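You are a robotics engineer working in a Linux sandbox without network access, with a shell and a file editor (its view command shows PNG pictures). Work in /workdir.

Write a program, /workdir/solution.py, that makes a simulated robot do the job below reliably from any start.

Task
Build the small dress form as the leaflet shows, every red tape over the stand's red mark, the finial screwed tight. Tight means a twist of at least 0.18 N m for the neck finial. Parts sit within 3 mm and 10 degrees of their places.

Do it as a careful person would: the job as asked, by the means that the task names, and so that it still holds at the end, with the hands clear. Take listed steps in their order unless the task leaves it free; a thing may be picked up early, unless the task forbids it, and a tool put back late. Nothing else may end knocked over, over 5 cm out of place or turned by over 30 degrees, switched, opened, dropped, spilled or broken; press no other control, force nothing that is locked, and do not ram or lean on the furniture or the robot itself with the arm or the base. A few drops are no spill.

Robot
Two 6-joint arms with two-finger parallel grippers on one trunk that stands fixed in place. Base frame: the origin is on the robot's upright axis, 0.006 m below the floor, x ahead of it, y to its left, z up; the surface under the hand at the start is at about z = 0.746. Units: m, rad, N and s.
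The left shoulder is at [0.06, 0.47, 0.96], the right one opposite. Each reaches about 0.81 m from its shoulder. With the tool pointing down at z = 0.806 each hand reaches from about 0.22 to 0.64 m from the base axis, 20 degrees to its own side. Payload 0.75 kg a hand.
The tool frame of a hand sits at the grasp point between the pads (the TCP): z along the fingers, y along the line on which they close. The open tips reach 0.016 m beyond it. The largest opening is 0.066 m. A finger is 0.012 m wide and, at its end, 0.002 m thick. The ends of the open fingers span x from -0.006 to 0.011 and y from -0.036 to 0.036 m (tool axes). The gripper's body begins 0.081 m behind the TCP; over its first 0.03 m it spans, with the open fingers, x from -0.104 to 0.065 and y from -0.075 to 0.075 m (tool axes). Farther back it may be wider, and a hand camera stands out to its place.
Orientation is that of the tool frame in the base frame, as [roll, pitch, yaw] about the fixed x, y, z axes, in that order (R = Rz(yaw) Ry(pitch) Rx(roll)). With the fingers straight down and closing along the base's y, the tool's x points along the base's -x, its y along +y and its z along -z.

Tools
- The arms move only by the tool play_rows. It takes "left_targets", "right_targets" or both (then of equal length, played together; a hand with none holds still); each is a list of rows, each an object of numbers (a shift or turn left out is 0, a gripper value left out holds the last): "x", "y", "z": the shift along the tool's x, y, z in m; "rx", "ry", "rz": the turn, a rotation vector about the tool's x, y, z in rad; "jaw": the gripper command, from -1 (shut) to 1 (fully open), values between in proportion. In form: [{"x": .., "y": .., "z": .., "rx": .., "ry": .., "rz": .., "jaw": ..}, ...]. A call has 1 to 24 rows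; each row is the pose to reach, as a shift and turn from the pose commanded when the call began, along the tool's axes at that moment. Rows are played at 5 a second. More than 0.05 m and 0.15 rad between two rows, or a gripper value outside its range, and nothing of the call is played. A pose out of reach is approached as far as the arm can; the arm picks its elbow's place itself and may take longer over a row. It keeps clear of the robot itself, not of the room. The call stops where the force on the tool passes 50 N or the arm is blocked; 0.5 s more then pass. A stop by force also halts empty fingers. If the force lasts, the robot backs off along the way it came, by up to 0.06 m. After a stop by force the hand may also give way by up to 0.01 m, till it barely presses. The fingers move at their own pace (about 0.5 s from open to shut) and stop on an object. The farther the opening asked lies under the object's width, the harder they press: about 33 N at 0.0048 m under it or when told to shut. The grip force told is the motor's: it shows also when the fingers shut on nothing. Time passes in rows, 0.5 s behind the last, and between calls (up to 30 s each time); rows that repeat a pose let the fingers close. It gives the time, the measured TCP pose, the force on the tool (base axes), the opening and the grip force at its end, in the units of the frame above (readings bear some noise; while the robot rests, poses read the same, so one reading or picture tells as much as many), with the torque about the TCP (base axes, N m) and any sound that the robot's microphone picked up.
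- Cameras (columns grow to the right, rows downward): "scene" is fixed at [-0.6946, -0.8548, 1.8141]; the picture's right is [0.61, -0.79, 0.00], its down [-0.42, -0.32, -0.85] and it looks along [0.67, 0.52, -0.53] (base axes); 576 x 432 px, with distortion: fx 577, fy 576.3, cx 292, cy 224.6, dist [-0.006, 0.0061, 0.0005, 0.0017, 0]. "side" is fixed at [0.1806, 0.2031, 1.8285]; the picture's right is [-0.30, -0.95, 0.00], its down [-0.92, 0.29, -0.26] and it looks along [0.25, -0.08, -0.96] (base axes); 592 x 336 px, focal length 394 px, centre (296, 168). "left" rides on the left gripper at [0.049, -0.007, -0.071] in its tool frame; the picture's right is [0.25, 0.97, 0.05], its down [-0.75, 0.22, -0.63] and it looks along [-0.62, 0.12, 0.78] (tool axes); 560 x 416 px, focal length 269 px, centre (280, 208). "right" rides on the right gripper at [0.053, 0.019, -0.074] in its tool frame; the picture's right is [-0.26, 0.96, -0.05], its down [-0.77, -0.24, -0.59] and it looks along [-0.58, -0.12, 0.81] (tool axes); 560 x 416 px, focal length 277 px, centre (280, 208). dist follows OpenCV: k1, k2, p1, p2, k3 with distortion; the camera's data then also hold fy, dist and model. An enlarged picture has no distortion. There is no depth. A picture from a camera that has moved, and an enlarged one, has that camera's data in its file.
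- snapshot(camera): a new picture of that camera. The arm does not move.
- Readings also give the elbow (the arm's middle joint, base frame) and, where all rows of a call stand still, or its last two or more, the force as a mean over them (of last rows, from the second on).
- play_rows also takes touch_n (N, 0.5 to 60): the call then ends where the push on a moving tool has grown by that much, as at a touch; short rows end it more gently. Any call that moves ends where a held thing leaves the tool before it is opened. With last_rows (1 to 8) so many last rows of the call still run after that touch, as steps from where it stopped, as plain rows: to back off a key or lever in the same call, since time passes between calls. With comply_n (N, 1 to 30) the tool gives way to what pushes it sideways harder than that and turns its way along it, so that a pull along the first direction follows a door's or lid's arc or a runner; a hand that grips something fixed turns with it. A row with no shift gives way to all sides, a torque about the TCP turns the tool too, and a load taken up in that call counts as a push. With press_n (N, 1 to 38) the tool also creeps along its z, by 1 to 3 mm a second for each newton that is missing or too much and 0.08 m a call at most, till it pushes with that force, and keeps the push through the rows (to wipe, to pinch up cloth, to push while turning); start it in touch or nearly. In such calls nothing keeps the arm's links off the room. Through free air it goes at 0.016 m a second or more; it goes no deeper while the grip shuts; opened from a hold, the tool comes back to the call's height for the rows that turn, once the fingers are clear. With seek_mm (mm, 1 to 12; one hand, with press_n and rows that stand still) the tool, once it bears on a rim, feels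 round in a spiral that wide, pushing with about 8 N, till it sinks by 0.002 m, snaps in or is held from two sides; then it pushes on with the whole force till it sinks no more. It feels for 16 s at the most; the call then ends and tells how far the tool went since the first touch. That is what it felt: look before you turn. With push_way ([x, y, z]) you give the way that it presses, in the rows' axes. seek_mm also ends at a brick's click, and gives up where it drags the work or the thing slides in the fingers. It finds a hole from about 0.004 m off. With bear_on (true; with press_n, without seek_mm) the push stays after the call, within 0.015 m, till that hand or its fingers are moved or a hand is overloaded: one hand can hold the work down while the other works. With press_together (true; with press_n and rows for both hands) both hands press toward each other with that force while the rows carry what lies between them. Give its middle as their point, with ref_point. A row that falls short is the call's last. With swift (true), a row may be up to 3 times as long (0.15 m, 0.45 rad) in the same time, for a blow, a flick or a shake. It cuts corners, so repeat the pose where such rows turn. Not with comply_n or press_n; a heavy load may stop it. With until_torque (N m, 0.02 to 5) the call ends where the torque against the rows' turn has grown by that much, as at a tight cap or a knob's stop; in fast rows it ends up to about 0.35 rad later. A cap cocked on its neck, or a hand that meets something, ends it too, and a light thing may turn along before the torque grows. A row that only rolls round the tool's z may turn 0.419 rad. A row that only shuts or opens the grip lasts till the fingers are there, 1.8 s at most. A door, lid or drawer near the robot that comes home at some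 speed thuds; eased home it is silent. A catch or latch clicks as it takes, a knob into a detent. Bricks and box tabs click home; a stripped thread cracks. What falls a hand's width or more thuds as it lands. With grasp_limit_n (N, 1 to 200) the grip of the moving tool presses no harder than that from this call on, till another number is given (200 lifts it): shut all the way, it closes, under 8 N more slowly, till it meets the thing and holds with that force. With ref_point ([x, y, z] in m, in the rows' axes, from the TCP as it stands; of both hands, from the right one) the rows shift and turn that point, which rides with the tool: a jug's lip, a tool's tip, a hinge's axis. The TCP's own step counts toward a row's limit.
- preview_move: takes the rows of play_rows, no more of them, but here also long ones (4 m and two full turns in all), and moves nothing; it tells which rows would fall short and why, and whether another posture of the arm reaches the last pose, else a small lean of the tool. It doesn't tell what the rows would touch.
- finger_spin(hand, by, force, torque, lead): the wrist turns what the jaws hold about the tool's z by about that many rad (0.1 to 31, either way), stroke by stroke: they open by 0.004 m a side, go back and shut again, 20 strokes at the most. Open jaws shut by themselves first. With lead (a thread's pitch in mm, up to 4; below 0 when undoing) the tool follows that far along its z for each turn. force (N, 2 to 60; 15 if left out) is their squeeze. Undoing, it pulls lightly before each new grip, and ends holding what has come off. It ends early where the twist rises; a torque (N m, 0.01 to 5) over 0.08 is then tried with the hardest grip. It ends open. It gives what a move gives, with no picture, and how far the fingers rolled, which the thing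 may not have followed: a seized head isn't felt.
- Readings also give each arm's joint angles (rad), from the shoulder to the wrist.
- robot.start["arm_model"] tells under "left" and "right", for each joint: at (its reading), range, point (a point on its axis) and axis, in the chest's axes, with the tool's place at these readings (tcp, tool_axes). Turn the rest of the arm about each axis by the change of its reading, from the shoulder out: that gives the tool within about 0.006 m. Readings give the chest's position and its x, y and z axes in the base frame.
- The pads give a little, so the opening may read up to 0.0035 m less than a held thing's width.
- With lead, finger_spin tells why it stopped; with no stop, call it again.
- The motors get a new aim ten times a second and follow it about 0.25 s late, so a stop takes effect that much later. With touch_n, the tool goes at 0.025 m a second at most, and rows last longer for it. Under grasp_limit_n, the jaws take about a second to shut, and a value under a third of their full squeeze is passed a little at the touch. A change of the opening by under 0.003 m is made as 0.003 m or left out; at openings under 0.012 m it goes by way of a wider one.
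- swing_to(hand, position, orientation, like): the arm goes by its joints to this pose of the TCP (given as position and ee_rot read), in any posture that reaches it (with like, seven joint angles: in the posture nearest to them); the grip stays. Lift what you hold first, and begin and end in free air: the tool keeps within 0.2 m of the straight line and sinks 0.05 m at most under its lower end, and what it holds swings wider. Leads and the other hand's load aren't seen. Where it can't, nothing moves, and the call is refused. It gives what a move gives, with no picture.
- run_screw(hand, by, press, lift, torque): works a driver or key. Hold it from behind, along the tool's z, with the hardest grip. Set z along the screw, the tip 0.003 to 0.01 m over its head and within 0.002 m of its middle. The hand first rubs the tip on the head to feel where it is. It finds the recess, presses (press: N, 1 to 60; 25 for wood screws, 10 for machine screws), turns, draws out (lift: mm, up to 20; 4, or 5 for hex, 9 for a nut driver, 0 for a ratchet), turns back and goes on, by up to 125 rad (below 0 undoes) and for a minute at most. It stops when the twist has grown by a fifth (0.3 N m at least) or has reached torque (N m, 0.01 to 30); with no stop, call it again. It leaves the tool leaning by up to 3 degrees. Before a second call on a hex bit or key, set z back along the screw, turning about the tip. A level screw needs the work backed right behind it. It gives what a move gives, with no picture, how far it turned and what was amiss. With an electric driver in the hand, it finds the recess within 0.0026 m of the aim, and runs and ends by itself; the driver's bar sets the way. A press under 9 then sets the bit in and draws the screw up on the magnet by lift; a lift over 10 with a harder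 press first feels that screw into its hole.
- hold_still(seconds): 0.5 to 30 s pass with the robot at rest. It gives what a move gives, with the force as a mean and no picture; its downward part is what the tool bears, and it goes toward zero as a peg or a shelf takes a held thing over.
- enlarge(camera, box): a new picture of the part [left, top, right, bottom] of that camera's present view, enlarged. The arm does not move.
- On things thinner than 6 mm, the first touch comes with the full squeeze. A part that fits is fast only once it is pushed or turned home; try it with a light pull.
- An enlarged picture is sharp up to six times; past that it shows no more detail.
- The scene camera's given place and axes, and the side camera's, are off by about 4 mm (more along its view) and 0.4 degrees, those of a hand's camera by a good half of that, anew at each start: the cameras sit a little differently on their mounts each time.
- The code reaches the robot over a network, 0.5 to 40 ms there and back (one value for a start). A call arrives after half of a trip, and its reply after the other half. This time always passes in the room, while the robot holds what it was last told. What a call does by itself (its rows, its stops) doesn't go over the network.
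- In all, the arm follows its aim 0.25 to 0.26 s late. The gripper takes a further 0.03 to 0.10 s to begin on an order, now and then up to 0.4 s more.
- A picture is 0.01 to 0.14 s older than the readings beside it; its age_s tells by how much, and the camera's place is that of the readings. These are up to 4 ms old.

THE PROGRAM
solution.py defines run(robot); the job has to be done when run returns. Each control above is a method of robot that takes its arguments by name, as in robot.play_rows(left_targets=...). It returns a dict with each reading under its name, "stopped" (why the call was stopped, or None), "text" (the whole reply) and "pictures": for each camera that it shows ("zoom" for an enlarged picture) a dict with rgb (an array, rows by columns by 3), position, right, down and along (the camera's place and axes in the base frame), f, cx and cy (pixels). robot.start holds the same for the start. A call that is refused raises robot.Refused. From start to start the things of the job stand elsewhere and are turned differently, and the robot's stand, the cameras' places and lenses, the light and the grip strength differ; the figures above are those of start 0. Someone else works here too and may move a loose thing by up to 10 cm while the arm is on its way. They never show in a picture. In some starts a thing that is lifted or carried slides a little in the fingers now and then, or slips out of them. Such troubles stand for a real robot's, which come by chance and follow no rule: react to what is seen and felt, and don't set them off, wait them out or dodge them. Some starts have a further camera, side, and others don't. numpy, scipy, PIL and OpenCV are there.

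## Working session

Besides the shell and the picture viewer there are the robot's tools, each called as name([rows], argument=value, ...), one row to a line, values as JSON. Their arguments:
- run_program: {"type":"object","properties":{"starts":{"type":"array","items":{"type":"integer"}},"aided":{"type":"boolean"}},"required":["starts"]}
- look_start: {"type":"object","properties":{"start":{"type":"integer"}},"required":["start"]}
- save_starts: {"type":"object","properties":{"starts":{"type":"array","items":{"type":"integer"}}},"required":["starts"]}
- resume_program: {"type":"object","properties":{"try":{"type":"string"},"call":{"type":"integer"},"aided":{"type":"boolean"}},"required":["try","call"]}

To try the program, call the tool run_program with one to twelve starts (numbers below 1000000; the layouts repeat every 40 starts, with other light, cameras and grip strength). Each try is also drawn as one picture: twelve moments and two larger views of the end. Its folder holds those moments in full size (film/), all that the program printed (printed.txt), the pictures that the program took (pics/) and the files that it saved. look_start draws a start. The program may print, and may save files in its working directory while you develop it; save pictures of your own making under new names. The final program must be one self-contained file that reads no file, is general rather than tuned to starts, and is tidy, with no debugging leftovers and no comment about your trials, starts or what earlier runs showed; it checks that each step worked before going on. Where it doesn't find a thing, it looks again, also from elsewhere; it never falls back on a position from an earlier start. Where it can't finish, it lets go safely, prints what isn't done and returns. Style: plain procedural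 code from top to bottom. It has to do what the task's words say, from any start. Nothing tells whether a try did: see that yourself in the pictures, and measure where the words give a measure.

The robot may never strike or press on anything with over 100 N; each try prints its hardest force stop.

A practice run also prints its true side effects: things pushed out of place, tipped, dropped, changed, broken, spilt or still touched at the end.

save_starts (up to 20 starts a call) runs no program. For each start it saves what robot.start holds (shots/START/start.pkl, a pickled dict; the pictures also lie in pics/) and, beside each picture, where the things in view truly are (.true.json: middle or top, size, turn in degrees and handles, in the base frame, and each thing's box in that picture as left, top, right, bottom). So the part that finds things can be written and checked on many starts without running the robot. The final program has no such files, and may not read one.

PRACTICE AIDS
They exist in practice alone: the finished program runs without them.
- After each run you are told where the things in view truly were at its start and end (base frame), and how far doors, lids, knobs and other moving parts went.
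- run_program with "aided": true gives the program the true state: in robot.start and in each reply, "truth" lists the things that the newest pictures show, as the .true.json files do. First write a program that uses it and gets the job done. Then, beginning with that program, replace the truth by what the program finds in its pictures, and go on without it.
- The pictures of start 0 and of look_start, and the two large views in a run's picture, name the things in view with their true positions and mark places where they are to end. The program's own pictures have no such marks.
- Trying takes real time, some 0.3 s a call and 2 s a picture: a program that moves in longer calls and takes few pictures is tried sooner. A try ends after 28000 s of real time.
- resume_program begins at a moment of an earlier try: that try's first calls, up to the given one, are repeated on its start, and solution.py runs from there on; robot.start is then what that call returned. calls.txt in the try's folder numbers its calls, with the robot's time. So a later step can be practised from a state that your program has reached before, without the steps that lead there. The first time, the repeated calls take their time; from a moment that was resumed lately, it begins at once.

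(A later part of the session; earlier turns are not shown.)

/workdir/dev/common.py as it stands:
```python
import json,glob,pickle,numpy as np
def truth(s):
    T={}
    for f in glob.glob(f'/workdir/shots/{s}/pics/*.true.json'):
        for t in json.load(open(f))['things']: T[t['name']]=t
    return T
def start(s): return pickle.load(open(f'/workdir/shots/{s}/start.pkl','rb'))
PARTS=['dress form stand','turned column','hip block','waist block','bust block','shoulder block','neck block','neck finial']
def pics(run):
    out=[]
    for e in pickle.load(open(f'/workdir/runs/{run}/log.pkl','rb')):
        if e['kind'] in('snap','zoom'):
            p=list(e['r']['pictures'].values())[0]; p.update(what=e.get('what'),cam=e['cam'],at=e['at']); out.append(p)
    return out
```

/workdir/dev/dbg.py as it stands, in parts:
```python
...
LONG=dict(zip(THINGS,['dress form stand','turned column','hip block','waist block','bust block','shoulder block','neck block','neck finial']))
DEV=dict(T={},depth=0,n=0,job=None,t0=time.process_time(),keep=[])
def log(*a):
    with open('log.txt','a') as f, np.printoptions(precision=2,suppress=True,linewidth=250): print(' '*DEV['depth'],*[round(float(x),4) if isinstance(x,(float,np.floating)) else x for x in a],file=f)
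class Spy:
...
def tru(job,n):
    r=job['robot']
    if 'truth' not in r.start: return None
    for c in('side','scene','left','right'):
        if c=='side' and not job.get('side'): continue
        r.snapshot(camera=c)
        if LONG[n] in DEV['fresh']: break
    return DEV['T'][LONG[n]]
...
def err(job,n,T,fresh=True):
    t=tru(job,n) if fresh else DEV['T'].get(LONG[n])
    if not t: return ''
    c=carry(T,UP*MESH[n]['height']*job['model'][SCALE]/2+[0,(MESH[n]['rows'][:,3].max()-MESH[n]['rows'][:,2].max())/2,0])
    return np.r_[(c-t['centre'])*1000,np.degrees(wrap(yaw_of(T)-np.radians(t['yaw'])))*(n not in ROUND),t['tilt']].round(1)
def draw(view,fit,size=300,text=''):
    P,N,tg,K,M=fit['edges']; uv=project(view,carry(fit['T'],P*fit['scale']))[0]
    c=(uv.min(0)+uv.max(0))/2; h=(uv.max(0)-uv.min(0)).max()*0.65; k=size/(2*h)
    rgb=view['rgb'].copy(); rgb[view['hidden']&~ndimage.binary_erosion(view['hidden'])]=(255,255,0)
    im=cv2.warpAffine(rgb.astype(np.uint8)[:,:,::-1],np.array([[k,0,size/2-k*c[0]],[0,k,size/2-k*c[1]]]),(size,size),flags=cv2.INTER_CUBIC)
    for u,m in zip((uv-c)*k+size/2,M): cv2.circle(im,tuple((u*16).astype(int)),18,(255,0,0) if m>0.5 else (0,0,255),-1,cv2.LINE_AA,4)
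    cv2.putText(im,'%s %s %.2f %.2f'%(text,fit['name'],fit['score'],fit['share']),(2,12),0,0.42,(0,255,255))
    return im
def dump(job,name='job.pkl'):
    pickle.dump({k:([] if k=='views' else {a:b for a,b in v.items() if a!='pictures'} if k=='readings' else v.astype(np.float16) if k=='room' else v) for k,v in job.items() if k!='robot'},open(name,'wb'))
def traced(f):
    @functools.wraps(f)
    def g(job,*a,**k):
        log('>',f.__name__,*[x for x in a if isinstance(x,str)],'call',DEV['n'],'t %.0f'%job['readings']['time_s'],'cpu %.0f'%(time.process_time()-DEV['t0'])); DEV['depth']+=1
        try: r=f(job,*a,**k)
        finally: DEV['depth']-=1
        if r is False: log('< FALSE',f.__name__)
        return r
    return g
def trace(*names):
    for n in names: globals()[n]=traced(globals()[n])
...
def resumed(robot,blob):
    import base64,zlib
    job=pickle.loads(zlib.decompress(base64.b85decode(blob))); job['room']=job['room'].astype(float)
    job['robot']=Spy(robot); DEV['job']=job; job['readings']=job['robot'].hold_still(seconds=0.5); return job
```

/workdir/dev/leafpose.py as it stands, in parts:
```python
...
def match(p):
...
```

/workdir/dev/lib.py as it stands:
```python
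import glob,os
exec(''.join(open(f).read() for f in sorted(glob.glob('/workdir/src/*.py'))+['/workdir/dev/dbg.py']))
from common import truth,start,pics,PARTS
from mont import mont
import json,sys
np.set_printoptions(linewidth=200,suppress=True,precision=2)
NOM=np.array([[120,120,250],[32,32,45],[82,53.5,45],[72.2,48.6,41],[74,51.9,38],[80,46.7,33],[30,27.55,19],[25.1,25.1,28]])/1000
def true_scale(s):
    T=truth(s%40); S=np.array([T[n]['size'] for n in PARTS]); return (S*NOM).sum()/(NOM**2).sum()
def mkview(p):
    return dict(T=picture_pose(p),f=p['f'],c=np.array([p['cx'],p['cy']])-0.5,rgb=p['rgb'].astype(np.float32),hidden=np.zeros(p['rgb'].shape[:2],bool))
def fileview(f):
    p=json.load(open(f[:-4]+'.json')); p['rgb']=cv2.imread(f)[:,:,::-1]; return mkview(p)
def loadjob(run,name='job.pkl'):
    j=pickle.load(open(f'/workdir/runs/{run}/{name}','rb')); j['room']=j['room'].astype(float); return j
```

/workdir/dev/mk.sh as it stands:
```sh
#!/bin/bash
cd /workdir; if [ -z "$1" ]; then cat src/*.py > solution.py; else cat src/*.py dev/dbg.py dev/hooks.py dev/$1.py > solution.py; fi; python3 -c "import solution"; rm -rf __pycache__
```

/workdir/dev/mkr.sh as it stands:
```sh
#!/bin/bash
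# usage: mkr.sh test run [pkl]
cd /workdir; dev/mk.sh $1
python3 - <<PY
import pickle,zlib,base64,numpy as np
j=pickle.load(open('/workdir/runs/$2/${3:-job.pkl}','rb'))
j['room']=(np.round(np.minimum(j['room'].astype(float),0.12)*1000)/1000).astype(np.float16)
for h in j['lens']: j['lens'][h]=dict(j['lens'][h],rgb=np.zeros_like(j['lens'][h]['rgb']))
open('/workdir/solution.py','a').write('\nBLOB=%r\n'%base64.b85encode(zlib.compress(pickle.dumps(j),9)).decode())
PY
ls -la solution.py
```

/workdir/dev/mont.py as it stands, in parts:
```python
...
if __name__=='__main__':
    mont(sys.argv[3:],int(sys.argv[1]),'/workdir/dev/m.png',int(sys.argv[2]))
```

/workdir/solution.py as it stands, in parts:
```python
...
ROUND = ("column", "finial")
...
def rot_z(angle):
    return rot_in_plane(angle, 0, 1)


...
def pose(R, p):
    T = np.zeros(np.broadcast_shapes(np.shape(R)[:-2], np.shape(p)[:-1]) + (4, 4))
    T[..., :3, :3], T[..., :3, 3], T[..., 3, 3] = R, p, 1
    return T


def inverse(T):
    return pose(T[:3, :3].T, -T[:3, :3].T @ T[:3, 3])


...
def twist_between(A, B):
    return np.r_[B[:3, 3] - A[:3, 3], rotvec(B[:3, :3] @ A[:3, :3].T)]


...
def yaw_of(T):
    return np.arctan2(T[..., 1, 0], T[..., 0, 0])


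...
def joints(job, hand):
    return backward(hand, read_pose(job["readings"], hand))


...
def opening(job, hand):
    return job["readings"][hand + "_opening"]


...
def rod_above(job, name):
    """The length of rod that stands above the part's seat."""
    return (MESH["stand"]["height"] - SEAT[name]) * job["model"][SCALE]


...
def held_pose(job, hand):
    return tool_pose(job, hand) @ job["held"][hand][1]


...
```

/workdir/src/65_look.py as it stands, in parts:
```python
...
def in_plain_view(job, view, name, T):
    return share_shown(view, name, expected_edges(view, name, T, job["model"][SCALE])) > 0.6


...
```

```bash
        room=np.ones(MAP_CELLS) * (CELL * np.arange(MAP_CELLS[2]) - TALLEST_THING), kept_free=[],
        places={}, lost={}, moves=dict.fromkeys(THINGS, 0), votes={}, measured=None, mounted=[], setbacks=0)


def next_step(job):
    """Does the one step that the state of things calls for."""
    name = ORDER[len(job["mounted"])]
    hand = next((hand for hand in HANDS if job["held"][hand]), None)
    unsure = [thing for thing in job["places"] if not way_round_known(job, thing)]
    if job["lost"]:
        return find(job, next(iter(job["lost"])))
    if unsure:
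        return make_sure_of(job, unsure[0])
    must_slide = len(job["mounted"]) < 2 and job["slides"] < 4 and not stand_is_handy(job)
    if hand is None:
        job["slides"] += must_slide
        return slide_stand(job) if must_slide else pick_up(job, name)
    if must_slide or job["held"][hand][0] != name or np.isinf(rod_effort(job, hand, name, inverse(job["held"][hand][1])[None]).min()):
        return set_down(job, hand)
    return screw_on(job, hand) if name == "finial" else thread_on(job, hand)


def build(job):
    """Goes on step by step till all parts are on, beginning anew from how things are after each setback."""
    for _ in range(150):
        count = len(job["mounted"])
        if count == len(ORDER):
            return
        try:
            for hand in HANDS:
                if not job["held"][hand] and opening(job, hand) < FULL_OPENING - 0.005:
                    set_jaws(job, hand, FULL_OPENING)
            next_step(job)
            job["setbacks"] *= len(job["mounted"]) == count
        except Setback as setback:
            job["setbacks"], job["kept_free"] = job["setbacks"] + 1, []
            if job["setbacks"] > 9:
                raise
    raise RuntimeError("the work gets no further")


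def clear_hands(job):
    """Sets down whatever is held, and folds both arms away."""
    for hand in sorted(HANDS, key=lambda hand: -norm(joints(job, hand) - HOME)):
        if job["held"][hand]:
            set_down(job, hand)
        park(job, hand)


def run(robot):
    job = new_job(robot)
    try:
        for hand in HANDS:
            rise(job, hand)
        clear_hands(job)
        survey(job)
        build(job)
        print("The dress form is built and its finial is tight.")
    except (Setback, RuntimeError, robot.Refused) as trouble:
        print(f"Not done: {trouble}. Not on the stand: {', '.join(ORDER[len(job['mounted']):]) or 'nothing'}.")
    try:
        clear_hands(job)
    except (Setback, robot.Refused) as trouble:
        print(f"The hands are not clear: {trouble}.")
EOF
sed -i 's/mounted=\[\], setbacks=0)/mounted=[], setbacks=0, slides=0)/' src/88_job.py
cat > dev/sim.py <<'EOF'
from offline import *
def fake_take(job,n,o):
    c=choose_grip(job,n)
    if c is None: raise Exception('no grip '+n)
    h,T=c; g=inverse(job['places'].pop(n))@T; job['held'][h]=(n,inverse(g)); sk=round(np.degrees(np.arcsin(min(abs(g[:2,1]))))) if n not in ROUND else 0
    o.append('%s%d%s'%(h[0].upper(),round(np.degrees(np.arctan2(-g[2,2],-g[2,0]))),'s%d'%sk if sk else '')); return h,g
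def fake_put(job,n,h): job['places'][n]=choose_stopover(job,h); job['held'][h]=None
for a in sys.argv[1:]:
    try: job=fake(int(a)) if a.isdigit() else loadjob(a,'job0.pkl')
    except KeyError: print(a,'no data'); continue
    o=[]; t=time.time()
    try:
      for k in range(3):
        if stand_is_handy(job): break
        h,hold,goal,space,names=choose_slide(job); tw=twist_between(job['places']['stand'],goal); job['kept_free']=space
        for n in sorted(names): o.append(n[:2]+'>'); fake_put(job,n,fake_take(job,n,o)[0])
        job['kept_free']=[]; o.append('[S%s %dmm %d° %ds]'%(h[0],norm(tw[:3])*1000,np.degrees(tw[5]),time.time()-t)); job['places']['stand']=goal
      for n in ORDER:
        o.append(' '+n[:2]+':')
        for it in range(6):
            h,g=fake_take(job,n,o)
            if rod_effort(job,h,n,g[None]).min()<np.inf: job['held'][h]=None; job['mounted'].append(n); break
            fake_put(job,n,h)
        else: raise Exception('loop')
    except Exception as e: o.append(' FAIL '+repr(e)[:60]+str(shut_in(job,job['places']['stand'])))
    print(a,'%ds'%(time.time()-t),''.join(o),flush=True)
EOF
sed -i "s/^trace(.*/trace('survey','find','make_sure_of','take','set_down','thread_on','screw_on','slide_stand','clear_space','clear_hands')/" dev/hooks.py
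cd dev && export OMP_NUM_THREADS=1 && (timeout 500 python3 sim.py $(seq 0 19) > /tmp/a.txt 2>&1 & timeout 500 python3 sim.py $(seq 20 39) > /tmp/b.txt 2>&1; wait; cat /tmp/a.txt /tmp/b.txt)
```

```text
0 12s hi>L110[Sl 142mm 0° 5s] co:L34 hi:L34 wa:L45 bu:R45L45 sh:R60L60 ne:L90 fi:R125L90
1 3s  co:R34 hi:R139s9 wa:R34 bu:R34 sh:L34s9 ne:R75 fi:R125R90
2 6s [Sl 73mm 0° 2s] co:R34 hi:R90L34 wa:L45s18 bu:R90L45 sh:L125 ne:L110 fi:L90
3 2s  co:L34 hi:L139s18 wa:L139 bu:R60 sh:R125R60 ne:R60 fi:L90
4 5s [Sl 79mm 12° 3s] co:R34 hi:R110L34 wa: FAIL Exception('no grip waist')set()
5 7s [Sr 89mm 0° 3s] co:R34 hi:R90R34 wa:L60L45 bu:L60s9 sh:R45 ne:R45s9 fi:L90
6 4s  co:L110L34 hi:L34 wa:L110L34 bu:L60 sh:L75 ne:L125 fi:L90
7 12s [Sl 137mm 0° 3s] co:R45L34 hi:L34s9 wa:L45 bu:R110L45 sh:R110L110 ne:L125s18 fi:R125L90
8 4s [Sl 42mm 0° 3s] co:R34 hi:L125L34 wa:R45 bu:L45 sh:R45s18 ne:L45 fi:R90
9 67s  FAIL Setback('no place can be found for the stand'){'column'}
10 54s  FAIL Setback('no place can be found for the stand'){'column'}
11 9s [Sl 18mm 0° 2s] co:L34 hi:R45R34 wa:L60 bu:R45s9R45 sh:L125s9 ne:R45 fi:R125L90
12 7s [Sr 42mm 0° 2s] co:L34 hi:R110R34 wa:L34 bu:L45s9 sh:R125 ne:R125 fi:L125R90
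13 4s  co:L34 hi:R45L139 wa:R110L45 bu:L45 sh:L125 ne:R45 fi:L90
14 6s [Sr 31mm 0° 2s] co:R34 hi:L75L34 wa:R34 bu:L45L34 sh:R90 ne:R75 fi:R90
15 7s [Sl 48mm 24° 3s] co:L34 hi:L90L34 wa:L139s9 bu:R110L45 sh:L90s9 ne:L125 fi:L90
16 10s [Sl 53mm 0° 3s] co:R34 hi:L34s9 wa:R75R34 bu:L45R45 sh:R60s9R125 ne:R110 fi:L125R90
17 68s  FAIL Setback('no place can be found for the stand'){'waist'}
18 3s  co:R34 hi:L90R139 wa:R60s9 bu:R45s9 sh:R110 ne:R110 fi:R90
19 6s  co:R34 hi:R110L34 wa:L60 bu:L90L45 sh:R45s27L75 ne:R45s18 fi:L90
20 10s [Sl 108mm 12° 4s] co:R34 hi:L110L34 wa:L45 bu:R110L45 sh:R125L60 ne:R110s18 fi:L90
21 4s [Sl 123mm 0° 2s] co:R34 hi:R90R34 wa:R34 bu:L60 sh:L110 ne:R45 fi:L90
22 12s [Sr 156mm 0° 2s] co:L34 hi:R34 wa:L60 bu:L60 sh:R110L60 ne:R60R125 fi:R125L90
23 13s [Sr 165mm 24° 3s] co:R34 hi:R139 wa:L34s9 bu:L45R45 sh:R75s18 ne:L125R125 fi:L125R90
24 8s  co:R34 hi:L60R34 wa:L75R45 bu:L90L60 sh:R125 ne:R125 fi:L125R90
25 23s [Sl 52mm -12° 14s] co:R34 hi:R110R34 wa:L139 bu:R75R34 sh:L60 ne:L110s18L110 fi:L90
26 6s  co:L60R34 hi:R139 wa:L45 bu:R45s27R45 sh:L125 ne:L75 fi:R125L90
27 13s co>L45wa>R45[Sl 94mm 0° 7s] co:L34 hi:R34 wa:R34 bu:L60 sh:R110L125 ne:R60L125 fi:L90
28 10s [Sl 0mm 12° 3s] co:L34 hi:R90L34 wa:L45 bu:R34s18L60 sh:L125 ne:L125 fi:R125L90
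29 8s  co:R34 hi:R110R34 wa:R90R34 bu:L45R45 sh:L110R60 ne:R75s9 fi:R90
30 4s [Sl 107mm 0° 3s] co:R34 hi:L139 wa:R45 bu:L45s9 sh:R45 ne:R45 fi:L90
31 7s  co:L34 hi:L34 wa:R28s9 bu:R110L45 sh:R125L60 ne:R125 fi:R125L90
32 11s sh>L75[Sl 96mm 12° 5s] co:R34 hi:L34 wa:R34s18 bu:R110R45 sh:R45 ne:L60 fi:R125L90
33 9s [Sl 0mm -24° 3s] co:L34 hi:L110L34 wa:L34 bu:L110L45 sh:L90 ne:L125s18 fi:R125L90
34 14s [Sr 57mm 0° 3s] co:L45R34 hi:R34 wa:L90R45 bu:L45R45 sh:L110R125 ne:R125 fi:L125R90
35 9s [Sl 52mm 0° 3s] co:R34 hi:R34 wa:L110L34 bu:L34 sh:L60R60 ne:R125 fi:L125R90
36 4s  co:L34 hi:L125s9L139 wa:L60 bu:R45s9L45 sh:L75s9 ne:L110 fi:L90
37 11s co>L45[Sl 190mm -24° 6s] co:L34 hi:L90R34 wa:L90R34 bu:R110R45 sh:R110 ne:R125s18 fi:R90
38 2s  co:R34 hi:L34s18 wa:L34 bu:R125R45 sh:L125 ne:R45 fi:L90
39 9s [Sr 96mm 0° 2s] co:R34 hi:R139s9 wa:R34 bu:L45R45 sh:L110R125 ne:R125 fi:L125R90
```

```bash
cd /workdir && cat > dev/hooks.py <<'EOF'
trace('survey','find','make_sure_of','take','set_down','thread_on','screw_on','slide_stand','clear_space','clear_hands')
DEV['ims']=[]
_fit=fit_shape
def fit_shape(view,*a):
    f=_fit(view,*a)
    if f and (DEV.get('view') is not view or f['score']>DEV['fit']['score']): DEV['view'],DEV['fit']=view,f
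    return f
def keep(text):
    if DEV.get('view') is None: return ()
    DEV['ims'].append(draw(DEV['view'],DEV['fit'],240,'%d %s'%(DEV['n'],text))); return round(DEV['fit']['score'],2),round(DEV['fit']['share'],2)
_lf=look_for
def look_for(job,hand,name,T):
    DEV['view']=None; v,f=_lf(job,hand,name,T); log('look',DEV['n'],hand,name,bool(f),*keep('c'),*(('off',(twist_between(T,f['T'])*np.repeat([1000,57.3],3)).round(1),'err',err(job,name,pose(rot_z(yaw_of(f['T'])),f['T'][:3,3]),False)) if f else ('plain',in_plain_view(job,v,name,T)))); return v,f
_sih=see_in_hand
def see_in_hand(job,hand,name,T):
    DEV['view']=None; r=_sih(job,hand,name,T); log('in hand',DEV['n'],name,*keep('h'),'opening',opening(job,hand),*(('NONE',) if r is None else ('moved',(twist_between(T,r)*np.repeat([1000,57.3],3)).round(1),'err',err(job,name,r,False)))); return r
_lower=lower
def lower(job,hand,goal,height,step):
    n=job['held'][hand][0]
    if step==0.0015:
        a,b=err(job,n,held_pose(job,hand)),err(job,'stand',job['places']['stand'])
        if len(a): log('AT TIP',n,hand,'true miss',(held_pose(job,hand)[:2,3]-job['places']['stand'][:2,3])*1000-a[:2]+b[:2],'yaw',round(a[3]-b[3],1)*(n not in ROUND))
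    r=_lower(job,hand,goal,height,step); log('lower %.0f (tip%+.0f) lag %.1f'%(height*1000,(height-rod_above(job,n))*1000,(r-height)*1000),(held_pose(job,hand)[:2,3]-goal[:2,3])*1000,job['readings'][hand+'_ft_force']); return r
_twist=twist
def twist(job,hand,finial,grip,angles,press,**k):
    r=_twist(job,hand,finial,grip,angles,press,**k); t=tru(job,'finial') if len(angles)>1 or r>0.15 else None
    log('twist %.2f'%angles[-1],r,'q6 %.2f'%joints(job,hand)[5],job['readings'][hand+'_ft_force'],opening(job,hand),inverse(grip)[:3,3]*1000,*((t['centre'],t['yaw'],DEV['T'][LONG['stand']]['yaw']) if t else ())); return r
_ns=next_step
def next_step(job):
    DEV['step']=DEV.get('step',0)+1; dump(job,'job%d.pkl'%(DEV['n'] if DEV['step']>1 else 0))
    try: return _ns(job)
    except Setback as e: log('SETBACK',DEV['n'],e); print('setback:',e); raise
def sheets():
    I=DEV['ims']; pickle.dump([cv2.imencode('.jpg',i)[1] for i in I],open('fits.pkl','wb'))
_nj=new_job
def new_job(robot):
    job=_nj(Spy(robot)); job['side']='side' in robot.start['pictures']; DEV['job']=job; return job
EOF
cat > dev/t10.py <<'EOF'
_run=run
def run(robot):
    try: _run(robot)
    except Exception: log(traceback.format_exc()); print('CRASH',traceback.format_exc()[-200:])
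    dump(DEV['job']); sheets()
EOF
python3 - <<'EOF'
s=open('/workdir/dev/dbg.py').read()
i=s.index('def dump('); j=s.index('def traced')
s=s[:i]+'''def dump(job,name='job.pkl'):
    import gzip
    j={k:v for k,v in job.items() if k!='robot'}; j['views']=[]; j['readings']={a:b for a,b in j['readings'].items() if a!='pictures'}
    j['room']=(np.round(np.minimum(j['room'],0.12)*1000)/1000).astype(np.float16); j['lens']={h:dict(p,rgb=np.zeros_like(p['rgb'])) for h,p in j['lens'].items()}
    with gzip.open(name,'wb',compresslevel=3) as f: pickle.dump(j,f)
'''+s[j:]
s=s.replace("zlib.decompress(base64.b85decode(blob))","zlib.decompress(base64.b85decode(blob),31)")
open('/workdir/dev/dbg.py','w').write(s)
s=open('/workdir/dev/lib.py').read()
s=s.replace("j=pickle.load(open(f'/workdir/runs/{run}/{name}','rb'))","import gzip; j=pickle.load(gzip.open(f'/workdir/runs/{run}/{name}','rb'))")
open('/workdir/dev/lib.py','w').write(s)
open('/workdir/dev/mkr.sh','w').write('''#!/bin/bash
# usage: mkr.sh test run [pkl]
cd /workdir; dev/mk.sh $1
python3 -c "
import base64
open('/workdir/solution.py','a').write('\\nBLOB=%r\\n'%base64.b85encode(open('/workdir/runs/$2/${3:-job.pkl}','rb').read()).decode())"
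''')
EOF
dev/mk.sh t10
```

```text
(no output)
```

run_program(starts=[0,3,5,27], aided=true)

```text
start 0: the program ran to its end; ended at 611 s after 420 calls; force stops 0; side effects: none; picture: runs/025_start0/film.png
truly, at the start (base frame, m): dress form stand middle [0.528, 0.025, 0.877], turned -12.0 degrees; turned column middle [0.539, 0.197, 0.77], turned -75.0 degrees; hip block middle [0.353, 0.114, 0.77], turned 43.0 degrees; waist block middle [0.371, 0.335, 0.767], turned 128.0 degrees; bust block middle [0.568, -0.229, 0.766], turned 53.0 degrees; shoulder block middle [0.555, -0.09, 0.763], turned 11.0 degrees; neck block middle [0.397, 0.026, 0.756], turned -155.0 degrees; neck finial middle [0.361, -0.104, 0.761], turned 103.0 degrees; floss box middle [0.351, -0.484, 0.755], turned -30.0 degrees; dress form leaflet middle [0.726, 0.286, 0.883], turned -93.0 degrees; black thread cone middle [0.705, -0.307, 0.806], turned -175.0 degrees; needle box middle [0.47, -0.539, 0.762], turned -46.0 degrees
truly, at the end (base frame, m): dress form stand middle [0.447, 0.166, 0.877], turned -25.0 degrees; turned column middle [0.447, 0.165, 0.79], turned -75.0 degrees; hip block middle [0.448, 0.167, 0.838], turned -26.0 degrees; waist block middle [0.447, 0.166, 0.883], turned -28.0 degrees; bust block middle [0.568, -0.229, 0.766], turned 53.0 degrees; shoulder block middle [0.555, -0.09, 0.763], turned 11.0 degrees; neck block middle [0.397, 0.026, 0.756], turned -155.0 degrees; neck finial middle [0.361, -0.104, 0.761], turned 103.0 degrees; floss box middle [0.351, -0.484, 0.755], turned -30.0 degrees; pink mailer left inner wall middle [0.393, -0.625, 0.747], turned to 0.0 degrees (shut 90.0, open 0.0); needle box middle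 [0.47, -0.539, 0.762], turned -46.0 degrees
truly, parts that move: pink mailer left inner wall turns from 90 (shut) to 0 (open) degrees: 0 at the start, 0 to 0 on the way, 0 at the end; pink mailer left wall top turns from 90 (shut) to 0 (open) degrees: 0 at the start, 0 to 0 on the way, 0 at the end; pink mailer left outer wall turns from 90 (shut) to 0 (open) degrees: -0 at the start, -0 to -0 on the way, -0 at the end; pink mailer left front ear turns from 90 (shut) to 0 (open) degrees: -0 at the start, -0 to -0 on the way, -0 at the end; pink mailer left back ear turns from 90 (shut) to 0 (open) degrees: 0 at the start, 0 to 0 on the way, 0 at the end
setback: the hip is not where it should be
setback: the waist is not where it should be
Not done: the waist cannot be found. Not on the stand: waist, bust, shoulder, neck, finial.

start 3: the program ran to its end; ended at 659 s after 427 calls; force stops 0; side effects: none; picture: runs/025_start3/film.png
truly, at the start (base frame, m): dress form stand middle [0.278, 0.078, 0.86], turned 74.0 degrees; turned column middle [0.309, 0.298, 0.755], turned 16.0 degrees; hip block middle [0.24, 0.326, 0.755], turned 41.0 degrees; waist block middle [0.321, 0.445, 0.753], turned 75.0 degrees; bust block middle [0.271, -0.266, 0.751], turned 158.0 degrees; shoulder block middle [0.52, -0.03, 0.748], turned -147.0 degrees; neck block middle [0.377, 0.016, 0.741], turned 131.0 degrees; neck finial middle [0.35, 0.252, 0.746], turned -107.0 degrees; dress form leaflet middle [0.553, 0.361, 0.858], turned -83.0 degrees
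truly, at the end (base frame, m): dress form stand middle [0.278, 0.078, 0.86], turned 74.0 degrees; turned column middle [0.278, 0.077, 0.775], turned 125.0 degrees; hip block middle [0.275, 0.078, 0.821], turned 74.0 degrees; waist block middle [0.277, 0.077, 0.866], turned 74.0 degrees; bust block middle [0.301, -0.224, 0.751], turned 158.0 degrees; shoulder block middle [0.52, -0.03, 0.748], turned -147.0 degrees; neck finial middle [0.35, 0.252, 0.746], turned -107.0 degrees; floss box middle [0.307, -0.534, 0.741], turned 19.0 degrees
truly, parts that move: pink mailer left inner wall turns from 90 (shut) to 0 (open) degrees: 0 at the start, 0 to 0 on the way, 0 at the end; pink mailer left wall top turns from 90 (shut) to 0 (open) degrees: 0 at the start, 0 to 0 on the way, 0 at the end; pink mailer left outer wall turns from 90 (shut) to 0 (open) degrees: -0 at the start, -0 to -0 on the way, -0 at the end; pink mailer left front ear turns from 90 (shut) to 0 (open) degrees: -0 at the start, -0 to -0 on the way, -0 at the end; pink mailer left back ear turns from 90 (shut) to 0 (open) degrees: 0 at the start, 0 to 0 on the way, 0 at the end
setback: the waist is not where it should be
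Not done: the waist cannot be found. Not on the stand: waist, bust, shoulder, neck, finial.

start 5: the program ran to its end; ended at 680 s after 452 calls; force stops 0; side effects: none; picture: runs/025_start5/film.png
truly, at the start (base frame, m): dress form stand middle [0.422, 0.007, 0.868], turned 3.0 degrees; turned column middle [0.45, -0.19, 0.765], turned -160.0 degrees; hip block middle [0.286, -0.204, 0.765], turned 23.0 degrees; waist block middle [0.459, 0.319, 0.763], turned 62.0 degrees; bust block middle [0.372, 0.223, 0.761], turned 98.0 degrees; shoulder block middle [0.424, -0.324, 0.759], turned 151.0 degrees; neck block middle [0.517, -0.101, 0.752], turned 92.0 degrees; neck finial middle [0.289, -0.035, 0.756], turned -116.0 degrees; dress form leaflet middle [0.617, 0.282, 0.879], turned -85.0 degrees; grey thread cone middle [0.676, -0.111, 0.803], turned -57.0 degrees
truly, at the end (base frame, m): dress form stand middle [0.38, -0.064, 0.868], turned 3.0 degrees; turned column middle [0.381, -0.064, 0.785], turned 172.0 degrees; hip block middle [0.38, -0.061, 0.83], turned 3.0 degrees; waist block middle [0.38, -0.063, 0.874], turned 3.0 degrees; bust block middle [0.372, 0.223, 0.761], turned 98.0 degrees; shoulder block middle [0.424, -0.324, 0.759], turned 151.0 degrees; neck block middle [0.517, -0.101, 0.752], turned 92.0 degrees; neck finial middle [0.289, -0.035, 0.756], turned -116.0 degrees; floss box middle [0.367, -0.547, 0.751], turned -37.0 degrees
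truly, parts that move: pink mailer left inner wall turns from 90 (shut) to 0 (open) degrees: 0 at the start, 0 to 0 on the way, 0 at the end; pink mailer left wall top turns from 90 (shut) to 0 (open) degrees: 0 at the start, 0 to 0 on the way, 0 at the end; pink mailer left outer wall turns from 90 (shut) to 0 (open) degrees: -0 at the start, -0 to -0 on the way, -0 at the end; pink mailer left front ear turns from 90 (shut) to 0 (open) degrees: -0 at the start, -0 to -0 on the way, -0 at the end
setback: the waist is not where it should be
Not done: the waist cannot be found. Not on the stand: waist, bust, shoulder, neck, finial.

start 27: the program ran to its end; ended at 689 s after 482 calls; force stops 0; side effects: none; picture: runs/025_start27/film.png
truly, at the start (base frame, m): dress form stand middle [0.489, 0.029, 0.867], turned 19.0 degrees; turned column middle [0.475, 0.174, 0.761], turned -104.0 degrees; hip block middle [0.287, -0.303, 0.761], turned 156.0 degrees; waist block middle [0.33, 0.059, 0.758], turned 95.0 degrees; bust block middle [0.329, 0.302, 0.757], turned -55.0 degrees; shoulder block middle [0.372, -0.166, 0.754], turned -146.0 degrees; neck block middle [0.571, -0.16, 0.747], turned -135.0 degrees; neck finial middle [0.291, -0.048, 0.752], turned -104.0 degrees; grey thread cone middle [0.633, -0.311, 0.8], turned 32.0 degrees; dress form leaflet middle [0.68, 0.21, 0.862], turned -90.0 degrees; pencil cup middle [0.725, -0.159, 0.785], turned -73.0 degrees; floss box middle [0.327, -0.547, 0.746], turned -43.0 degrees
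truly, at the end (base frame, m): dress form stand middle [0.411, -0.095, 0.867], turned 19.0 degrees; turned column middle [0.411, -0.095, 0.781], turned -146.0 degrees; hip block middle [0.41, -0.093, 0.828], turned 20.0 degrees; waist block middle [0.411, -0.094, 0.873], turned 17.0 degrees; bust block middle [0.329, 0.302, 0.757], turned -55.0 degrees; shoulder block middle [0.477, -0.275, 0.754], turned -32.0 degrees; neck block middle [0.571, -0.16, 0.747], turned -135.0 degrees; neck finial middle [0.291, -0.048, 0.752], turned -104.0 degrees; floss box middle [0.327, -0.547, 0.746], turned -43.0 degrees
truly, parts that move: pink mailer left inner wall turns from 90 (shut) to 0 (open) degrees: 0 at the start, 0 to 0 on the way, 0 at the end; pink mailer left wall top turns from 90 (shut) to 0 (open) degrees: 0 at the start, 0 to 0 on the way, 0 at the end; pink mailer left outer wall turns from 90 (shut) to 0 (open) degrees: -0 at the start, -0 to -0 on the way, -0 at the end; pink mailer left front ear turns from 90 (shut) to 0 (open) degrees: -0 at the start, -0 to -0 on the way, -0 at the end
setback: the waist is not where it should be
Not done: the waist cannot be found. Not on the stand: waist, bust, shoulder, neck, finial.
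```

```bash
cd /workdir; cut -c1-150 runs/025_start0/log.txt | sed 's/  */ /g'; grep -h -A5 -e 'lower -7' runs/025_start3/log.txt | tail -7 | cut -c1-150
```

```text
 > clear_hands call 2 t 4 cpu 0
 > survey call 8 t 20 cpu 0
 > slide_stand call 148 t 112 cpu 30
 > clear_space call 148 t 112 cpu 33
 > take left hip call 148 t 112 cpu 34
 look 151 left hip False 0.02 0.84 plain True
 SETBACK 151 the hip is not where it should be
 > find hip call 151 t 126 cpu 34
 > make_sure_of hip call 157 t 129 cpu 35
 look 163 right hip True 0.92 0.93 off [ 0.2 -0.2 0.2 0. 0.1 -0.1] err [ 6.4 -4.5 0.4 -0.4 0. ]
 > slide_stand call 163 t 147 cpu 35
 > clear_space call 163 t 147 cpu 39
 look 169 left stand True 0.84 1.0 off [-0.7 -0. 0. 0.1 -0.1 0.3] err [ 6.1 -5.3 0.5 -0.5 0. ]
 look 171 left stand True 0.9 1.0 off [ 0.4 0.6 0.1 0. -0. -0.1] err [ 6.5 -4.7 0.4 -0.7 0. ]
 look 174 right stand False 0.89 0.14 plain False
 look 190 left stand True 0.94 1.0 off [ 3.2 -1.7 -1.1 0.1 0.1 -0.1] err [ 7.2 -3.9 -0.9 -0.3 0. ]
 look 192 left stand True 0.92 1.0 off [ 0.2 0.1 -0.4 0.1 0. 0. ] err [ 8.2 -4. -0.1 -0.2 0. ]
 > take left column call 192 t 211 cpu 40
 look 196 left column True 0.98 1.0 off [ 0.5 0.5 0.5 0. -0. 1.6] err [ 8.6 -4.7 0.8 0. 0. ]
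 in hand 201 column 0.96 1.0 opening 0.052 moved [-0.1 -0.1 0.1 0.1 0. 0.1] err [ 8.6 -4.9 0.3 0. 0. ]
 in hand 204 column 1.0 0.47 opening 0.0279 moved [-0.5 1.7 -1. 0.2 0.2 -0.3] err [ 8.1 -4.7 1. 0. 0. ]
 > thread_on left call 204 t 230 cpu 40
 look 207 right stand False plain False
 in hand 208 column 1.0 0.46 opening 0.0279 moved [-0.1 0.1 -0.1 0.1 -0.1 -0.1] err [ 7.9 -4.5 0.9 0. 0. ]
 AT TIP column left true miss [1.03 1.02] yaw 0.0
 lower 233 (tip-8) lag -0.1 [-0.26 -0.17] [1.8, 0.7, 2.1]
 lower 219 (tip-22) lag 0.9 [ 0.25 -0.03] [0.5, -0.9, 2.4]
 lower 174 (tip-67) lag 0.9 [0.4 0.56] [1.0, 0.8, 3.2]
 lower 129 (tip-112) lag 0.2 [ 0.62 -0.54] [1.4, 0.0, 2.4]
 lower 84 (tip-157) lag 0.4 [ 0.56 -0.62] [1.5, -0.7, 2.3]
 lower 39 (tip-202) lag -2.1 [-0.74 -0.15] [-3.3, 1.5, 1.5]
 lower -7 (tip-248) lag 6.7 [ 1.24 -1.1 ] [-10.2, 8.8, 12.7]
 look 225 left column True 0.89 1.0 off [ 0.9 -0.3 -0.2 0. 0. -0.9] err [ 8. -3.4 0.9 0. 0. ]
 look 227 left stand True 0.92 0.73 off [-0.1 -1. -0.6 0.1 -0. -0.4] err [ 8. -5.1 -0.3 -0.6 0. ]
 look 230 left stand True 0.96 0.94 off [ 1.4 -0.2 -0.5 -0. -0.1 0.1] err [ 9.4 -5.3 -0.1 -0.5 0. ]
 > take left hip call 230 t 275 cpu 42
 look 233 left hip True 0.86 0.86 off [ 0.8 -0.2 -1.3 0.1 -0.1 0. ] err [ 7.2 -4.6 -1.2 -0.4 0. ]
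 in hand 237 hip 0.74 0.66 opening 0.066 moved [-0.5 0. -1.1 -0.3 0.2 -0.5] err [ 6.7 -4.2 -1.7 -0.9 0. ]
 in hand 240 hip 0.79 0.54 opening 0.0551 moved [ 1.2 -0.7 0.5 1. -0.4 -0.3] err [ 7.3 -3.9 -0.5 -1.3 0. ]
 > thread_on left call 240 t 292 cpu 42
 look 243 right stand False plain False
 in hand 244 hip 0.85 0.53 opening 0.0551 moved [-0.4 0.4 -0.3 -0.1 0.8 1. ] err [ 7.9 -5.3 0.5 0.4 0. ]
 AT TIP hip left true miss [ 0.96 -1. ] yaw 0.8
 lower 186 (tip-8) lag -0.5 [-1.17 0.56] [0.0, 0.1, 0.8]
 lower 172 (tip-22) lag 0.2 [-0.15 -0.11] [-3.4, 1.3, 3.5]
 lower 127 (tip-67) lag 0.0 [-0.27 0.4 ] [-1.6, -0.1, 0.6]
 lower 82 (tip-112) lag -1.7 [-1.12 0.64] [0.5, 0.2, 0.7]
 lower 37 (tip-157) lag -0.2 [-1.37 0.79] [1.6, 2.4, 2.6]
 lower -7 (tip-201) lag 6.4 [0.31 0.04] [-8.5, 8.3, 14.4]
 look 260 left hip True 0.84 0.98 off [-0.3 -0.3 -0.3 0.1 0.1 -1.3] err [ 7.4 -4.4 -0.3 -0.8 0. ]
 > take left waist call 260 t 322 cpu 43
 look 263 left waist True 0.95 1.0 off [ 0.8 0.3 -0.6 0.1 0.1 -0.1] err [ 9.3 -3.9 0.6 -0. 0. ]
 in hand 267 waist 0.98 0.9 opening 0.066 moved [ 0.1 -0. 0.6 0.1 0.2 0.1] err [ 9.4 -4. 0.8 0.1 0. ]
 in hand 270 waist 0.98 0.72 opening 0.0445 moved [-0.5 -0.3 -0.1 -0.1 0.2 0. ] err [ 8.9 -4. 0. -0.1 1. ]
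 > set_down left call 270 t 339 cpu 43
 in hand 272 waist 0.98 0.72 opening 0.0445 moved [-0.2 0.3 0.2 0.1 0.1 0.2] err [ 9.2 -3.2 0.4 0.4 0. ]
 look 279 left waist True 0.96 1.0 off [-0.2 -0.1 0.2 -0. 0.2 -0.3] err [ 8.2 -3.4 0.4 0.3 0. ]
 look 282 left stand True 0.98 0.73 off [-0.2 -0. -0.4 0. 0.1 -0.6] err [ 7.5 -5. -0.1 -1.1 0. ]
 look 284 left stand True 0.94 0.88 off [ 1. -0.2 -0.3 0. 0.1 0.7] err [ 8.5 -5.2 -0.8 -0.4 0. ]
 > take left waist call 284 t 365 cpu 45
 look 287 left waist True 0.82 0.92 off [ 0.2 -0.2 0.5 -0.4 0.2 -0.6] err [ 8.3 -3.6 0.7 -0.3 0. ]
 in hand 291 waist 0.75 0.94 opening 0.066 moved [ 0.1 0.1 0.3 -0.2 0.2 0.5] err [ 8.6 -3.4 0.7 0.2 0. ]
 in hand 294 waist 0.89 0.6 opening 0.0418 moved [ 0.9 -0.7 0.2 -0. 0.2 0.9] err [ 9.6 -4.2 -0. 0.1 1. ]
 > thread_on left call 294 t 379 cpu 45
 look 297 right stand False plain False
 in hand 298 waist 0.85 0.61 opening 0.0418 moved [ 0.1 -0.1 -0.2 0. 0.4 1.5] err [ 8.7 -4.2 0.2 1.3 1. ]
 AT TIP waist left true miss [-0.48 0.11] yaw 2.4
 lower 139 (tip-8) lag 0.2 [-0.69 -0.82] [-0.1, -1.0, 1.8]
 lower 125 (tip-22) lag 1.1 [0.79 0.65] [-0.7, 0.8, 2.4]
 lower 80 (tip-67) lag 1.6 [0.28 0.06] [0.8, 3.5, 1.7]
 lower 35 (tip-112) lag 0.6 [-0.24 0.05] [1.5, 0.3, 1.4]
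 lower -7 (tip-154) lag 7.3 [ 0.65 -0.12] [-4.3, 5.6, 11.4]
 look 313 left waist False 0.61 1.0 plain True
 look 316 left waist False 0.58 1.0 plain True
 look 319 left waist False 0.53 1.0 plain True
 look 322 left waist False 0.57 1.0 plain True
 SETBACK 322 the waist is not where it should be
 > find waist call 322 t 428 cpu 46
 > clear_hands call 415 t 602 cpu 53
--
  lower -7 (tip-151) lag 6.7 [ 0.12 -1.33] [-1.7, 8.7, 12.3]
  look 323 left waist False 0.57 1.0 plain True
  look 326 left waist False 0.55 1.0 plain True
  look 329 left waist False 0.56 1.0 plain True
  look 332 left waist False 0.54 1.0 plain True
 SETBACK 332 the waist is not where it should be
```

```bash
cd /workdir && cat > dev/fits.py <<'EOF'
import sys,pickle,re,cv2,numpy as np
# usage: fits.py run:call,call ... -> dev/m.png
I=[]
for a in sys.argv[1:]:
    run,calls=a.split(':'); F=pickle.load(open(f'/workdir/runs/{run}/fits.pkl','rb'))
    L=[int(m[1]) for l in open(f'/workdir/runs/{run}/log.txt') for m in [re.match(r'\s*(?:look|in hand) (\d+) (?:\w+ )+?(?:True |False )?\d\.\d+ \d\.\d+',l)] if m]
    for c in calls.split(','): I.append(cv2.imdecode(F[L.index(int(c))],1))
n=min(len(I),6); I+=[I[0]*0]*(-len(I)%n); cv2.imwrite('/workdir/dev/m.png',np.vstack([np.hstack(I[i:i+n]) for i in range(0,len(I),n)]))
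EOF
python3 dev/fits.py 025_start0:151,174,260,313,316,319 025_start3:323,326; for s in 3 5 27; do grep -h -e 'AT TIP' -e 'stand False' -B0 runs/025_start$s/log.txt | cut -c1-120; grep -h -A1 thread_on runs/025_start$s/log.txt | grep 'stand True' | cut -c1-140;  done; ls runs/025_start0/pics | wc -l
```

```text
  look 195 right stand False plain False
--
  AT TIP column left true miss [-0.06 -0.01] yaw -0.0
--
  look 251 right stand False plain False
--
  AT TIP hip left true miss [0.19 0.37] yaw 0.2
--
  look 307 right stand False plain False
--
  AT TIP waist left true miss [0.09 0.68] yaw 0.1
  look 170 left stand False plain False
--
  look 201 left stand False plain False
--
  AT TIP column right true miss [0.06 1.18] yaw 0.0
--
 look 240 right stand False 0.64 0.94 plain True
--
  look 259 left stand False plain False
--
  AT TIP hip right true miss [ 1.18 -1.28] yaw 0.0
--
  look 326 left stand False plain False
--
  AT TIP waist right true miss [-0.97 -1.12] yaw -0.9
  look 221 right stand False plain False
--
  look 252 right stand False plain False
--
  AT TIP column left true miss [-0.1  -1.04] yaw -0.0
--
  look 299 left stand False plain False
--
  AT TIP hip right true miss [1.79 0.85] yaw -0.8
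--
  look 341 left stand False plain False
--
  AT TIP waist right true miss [-0.55 -0.97] yaw 2.9
444
```

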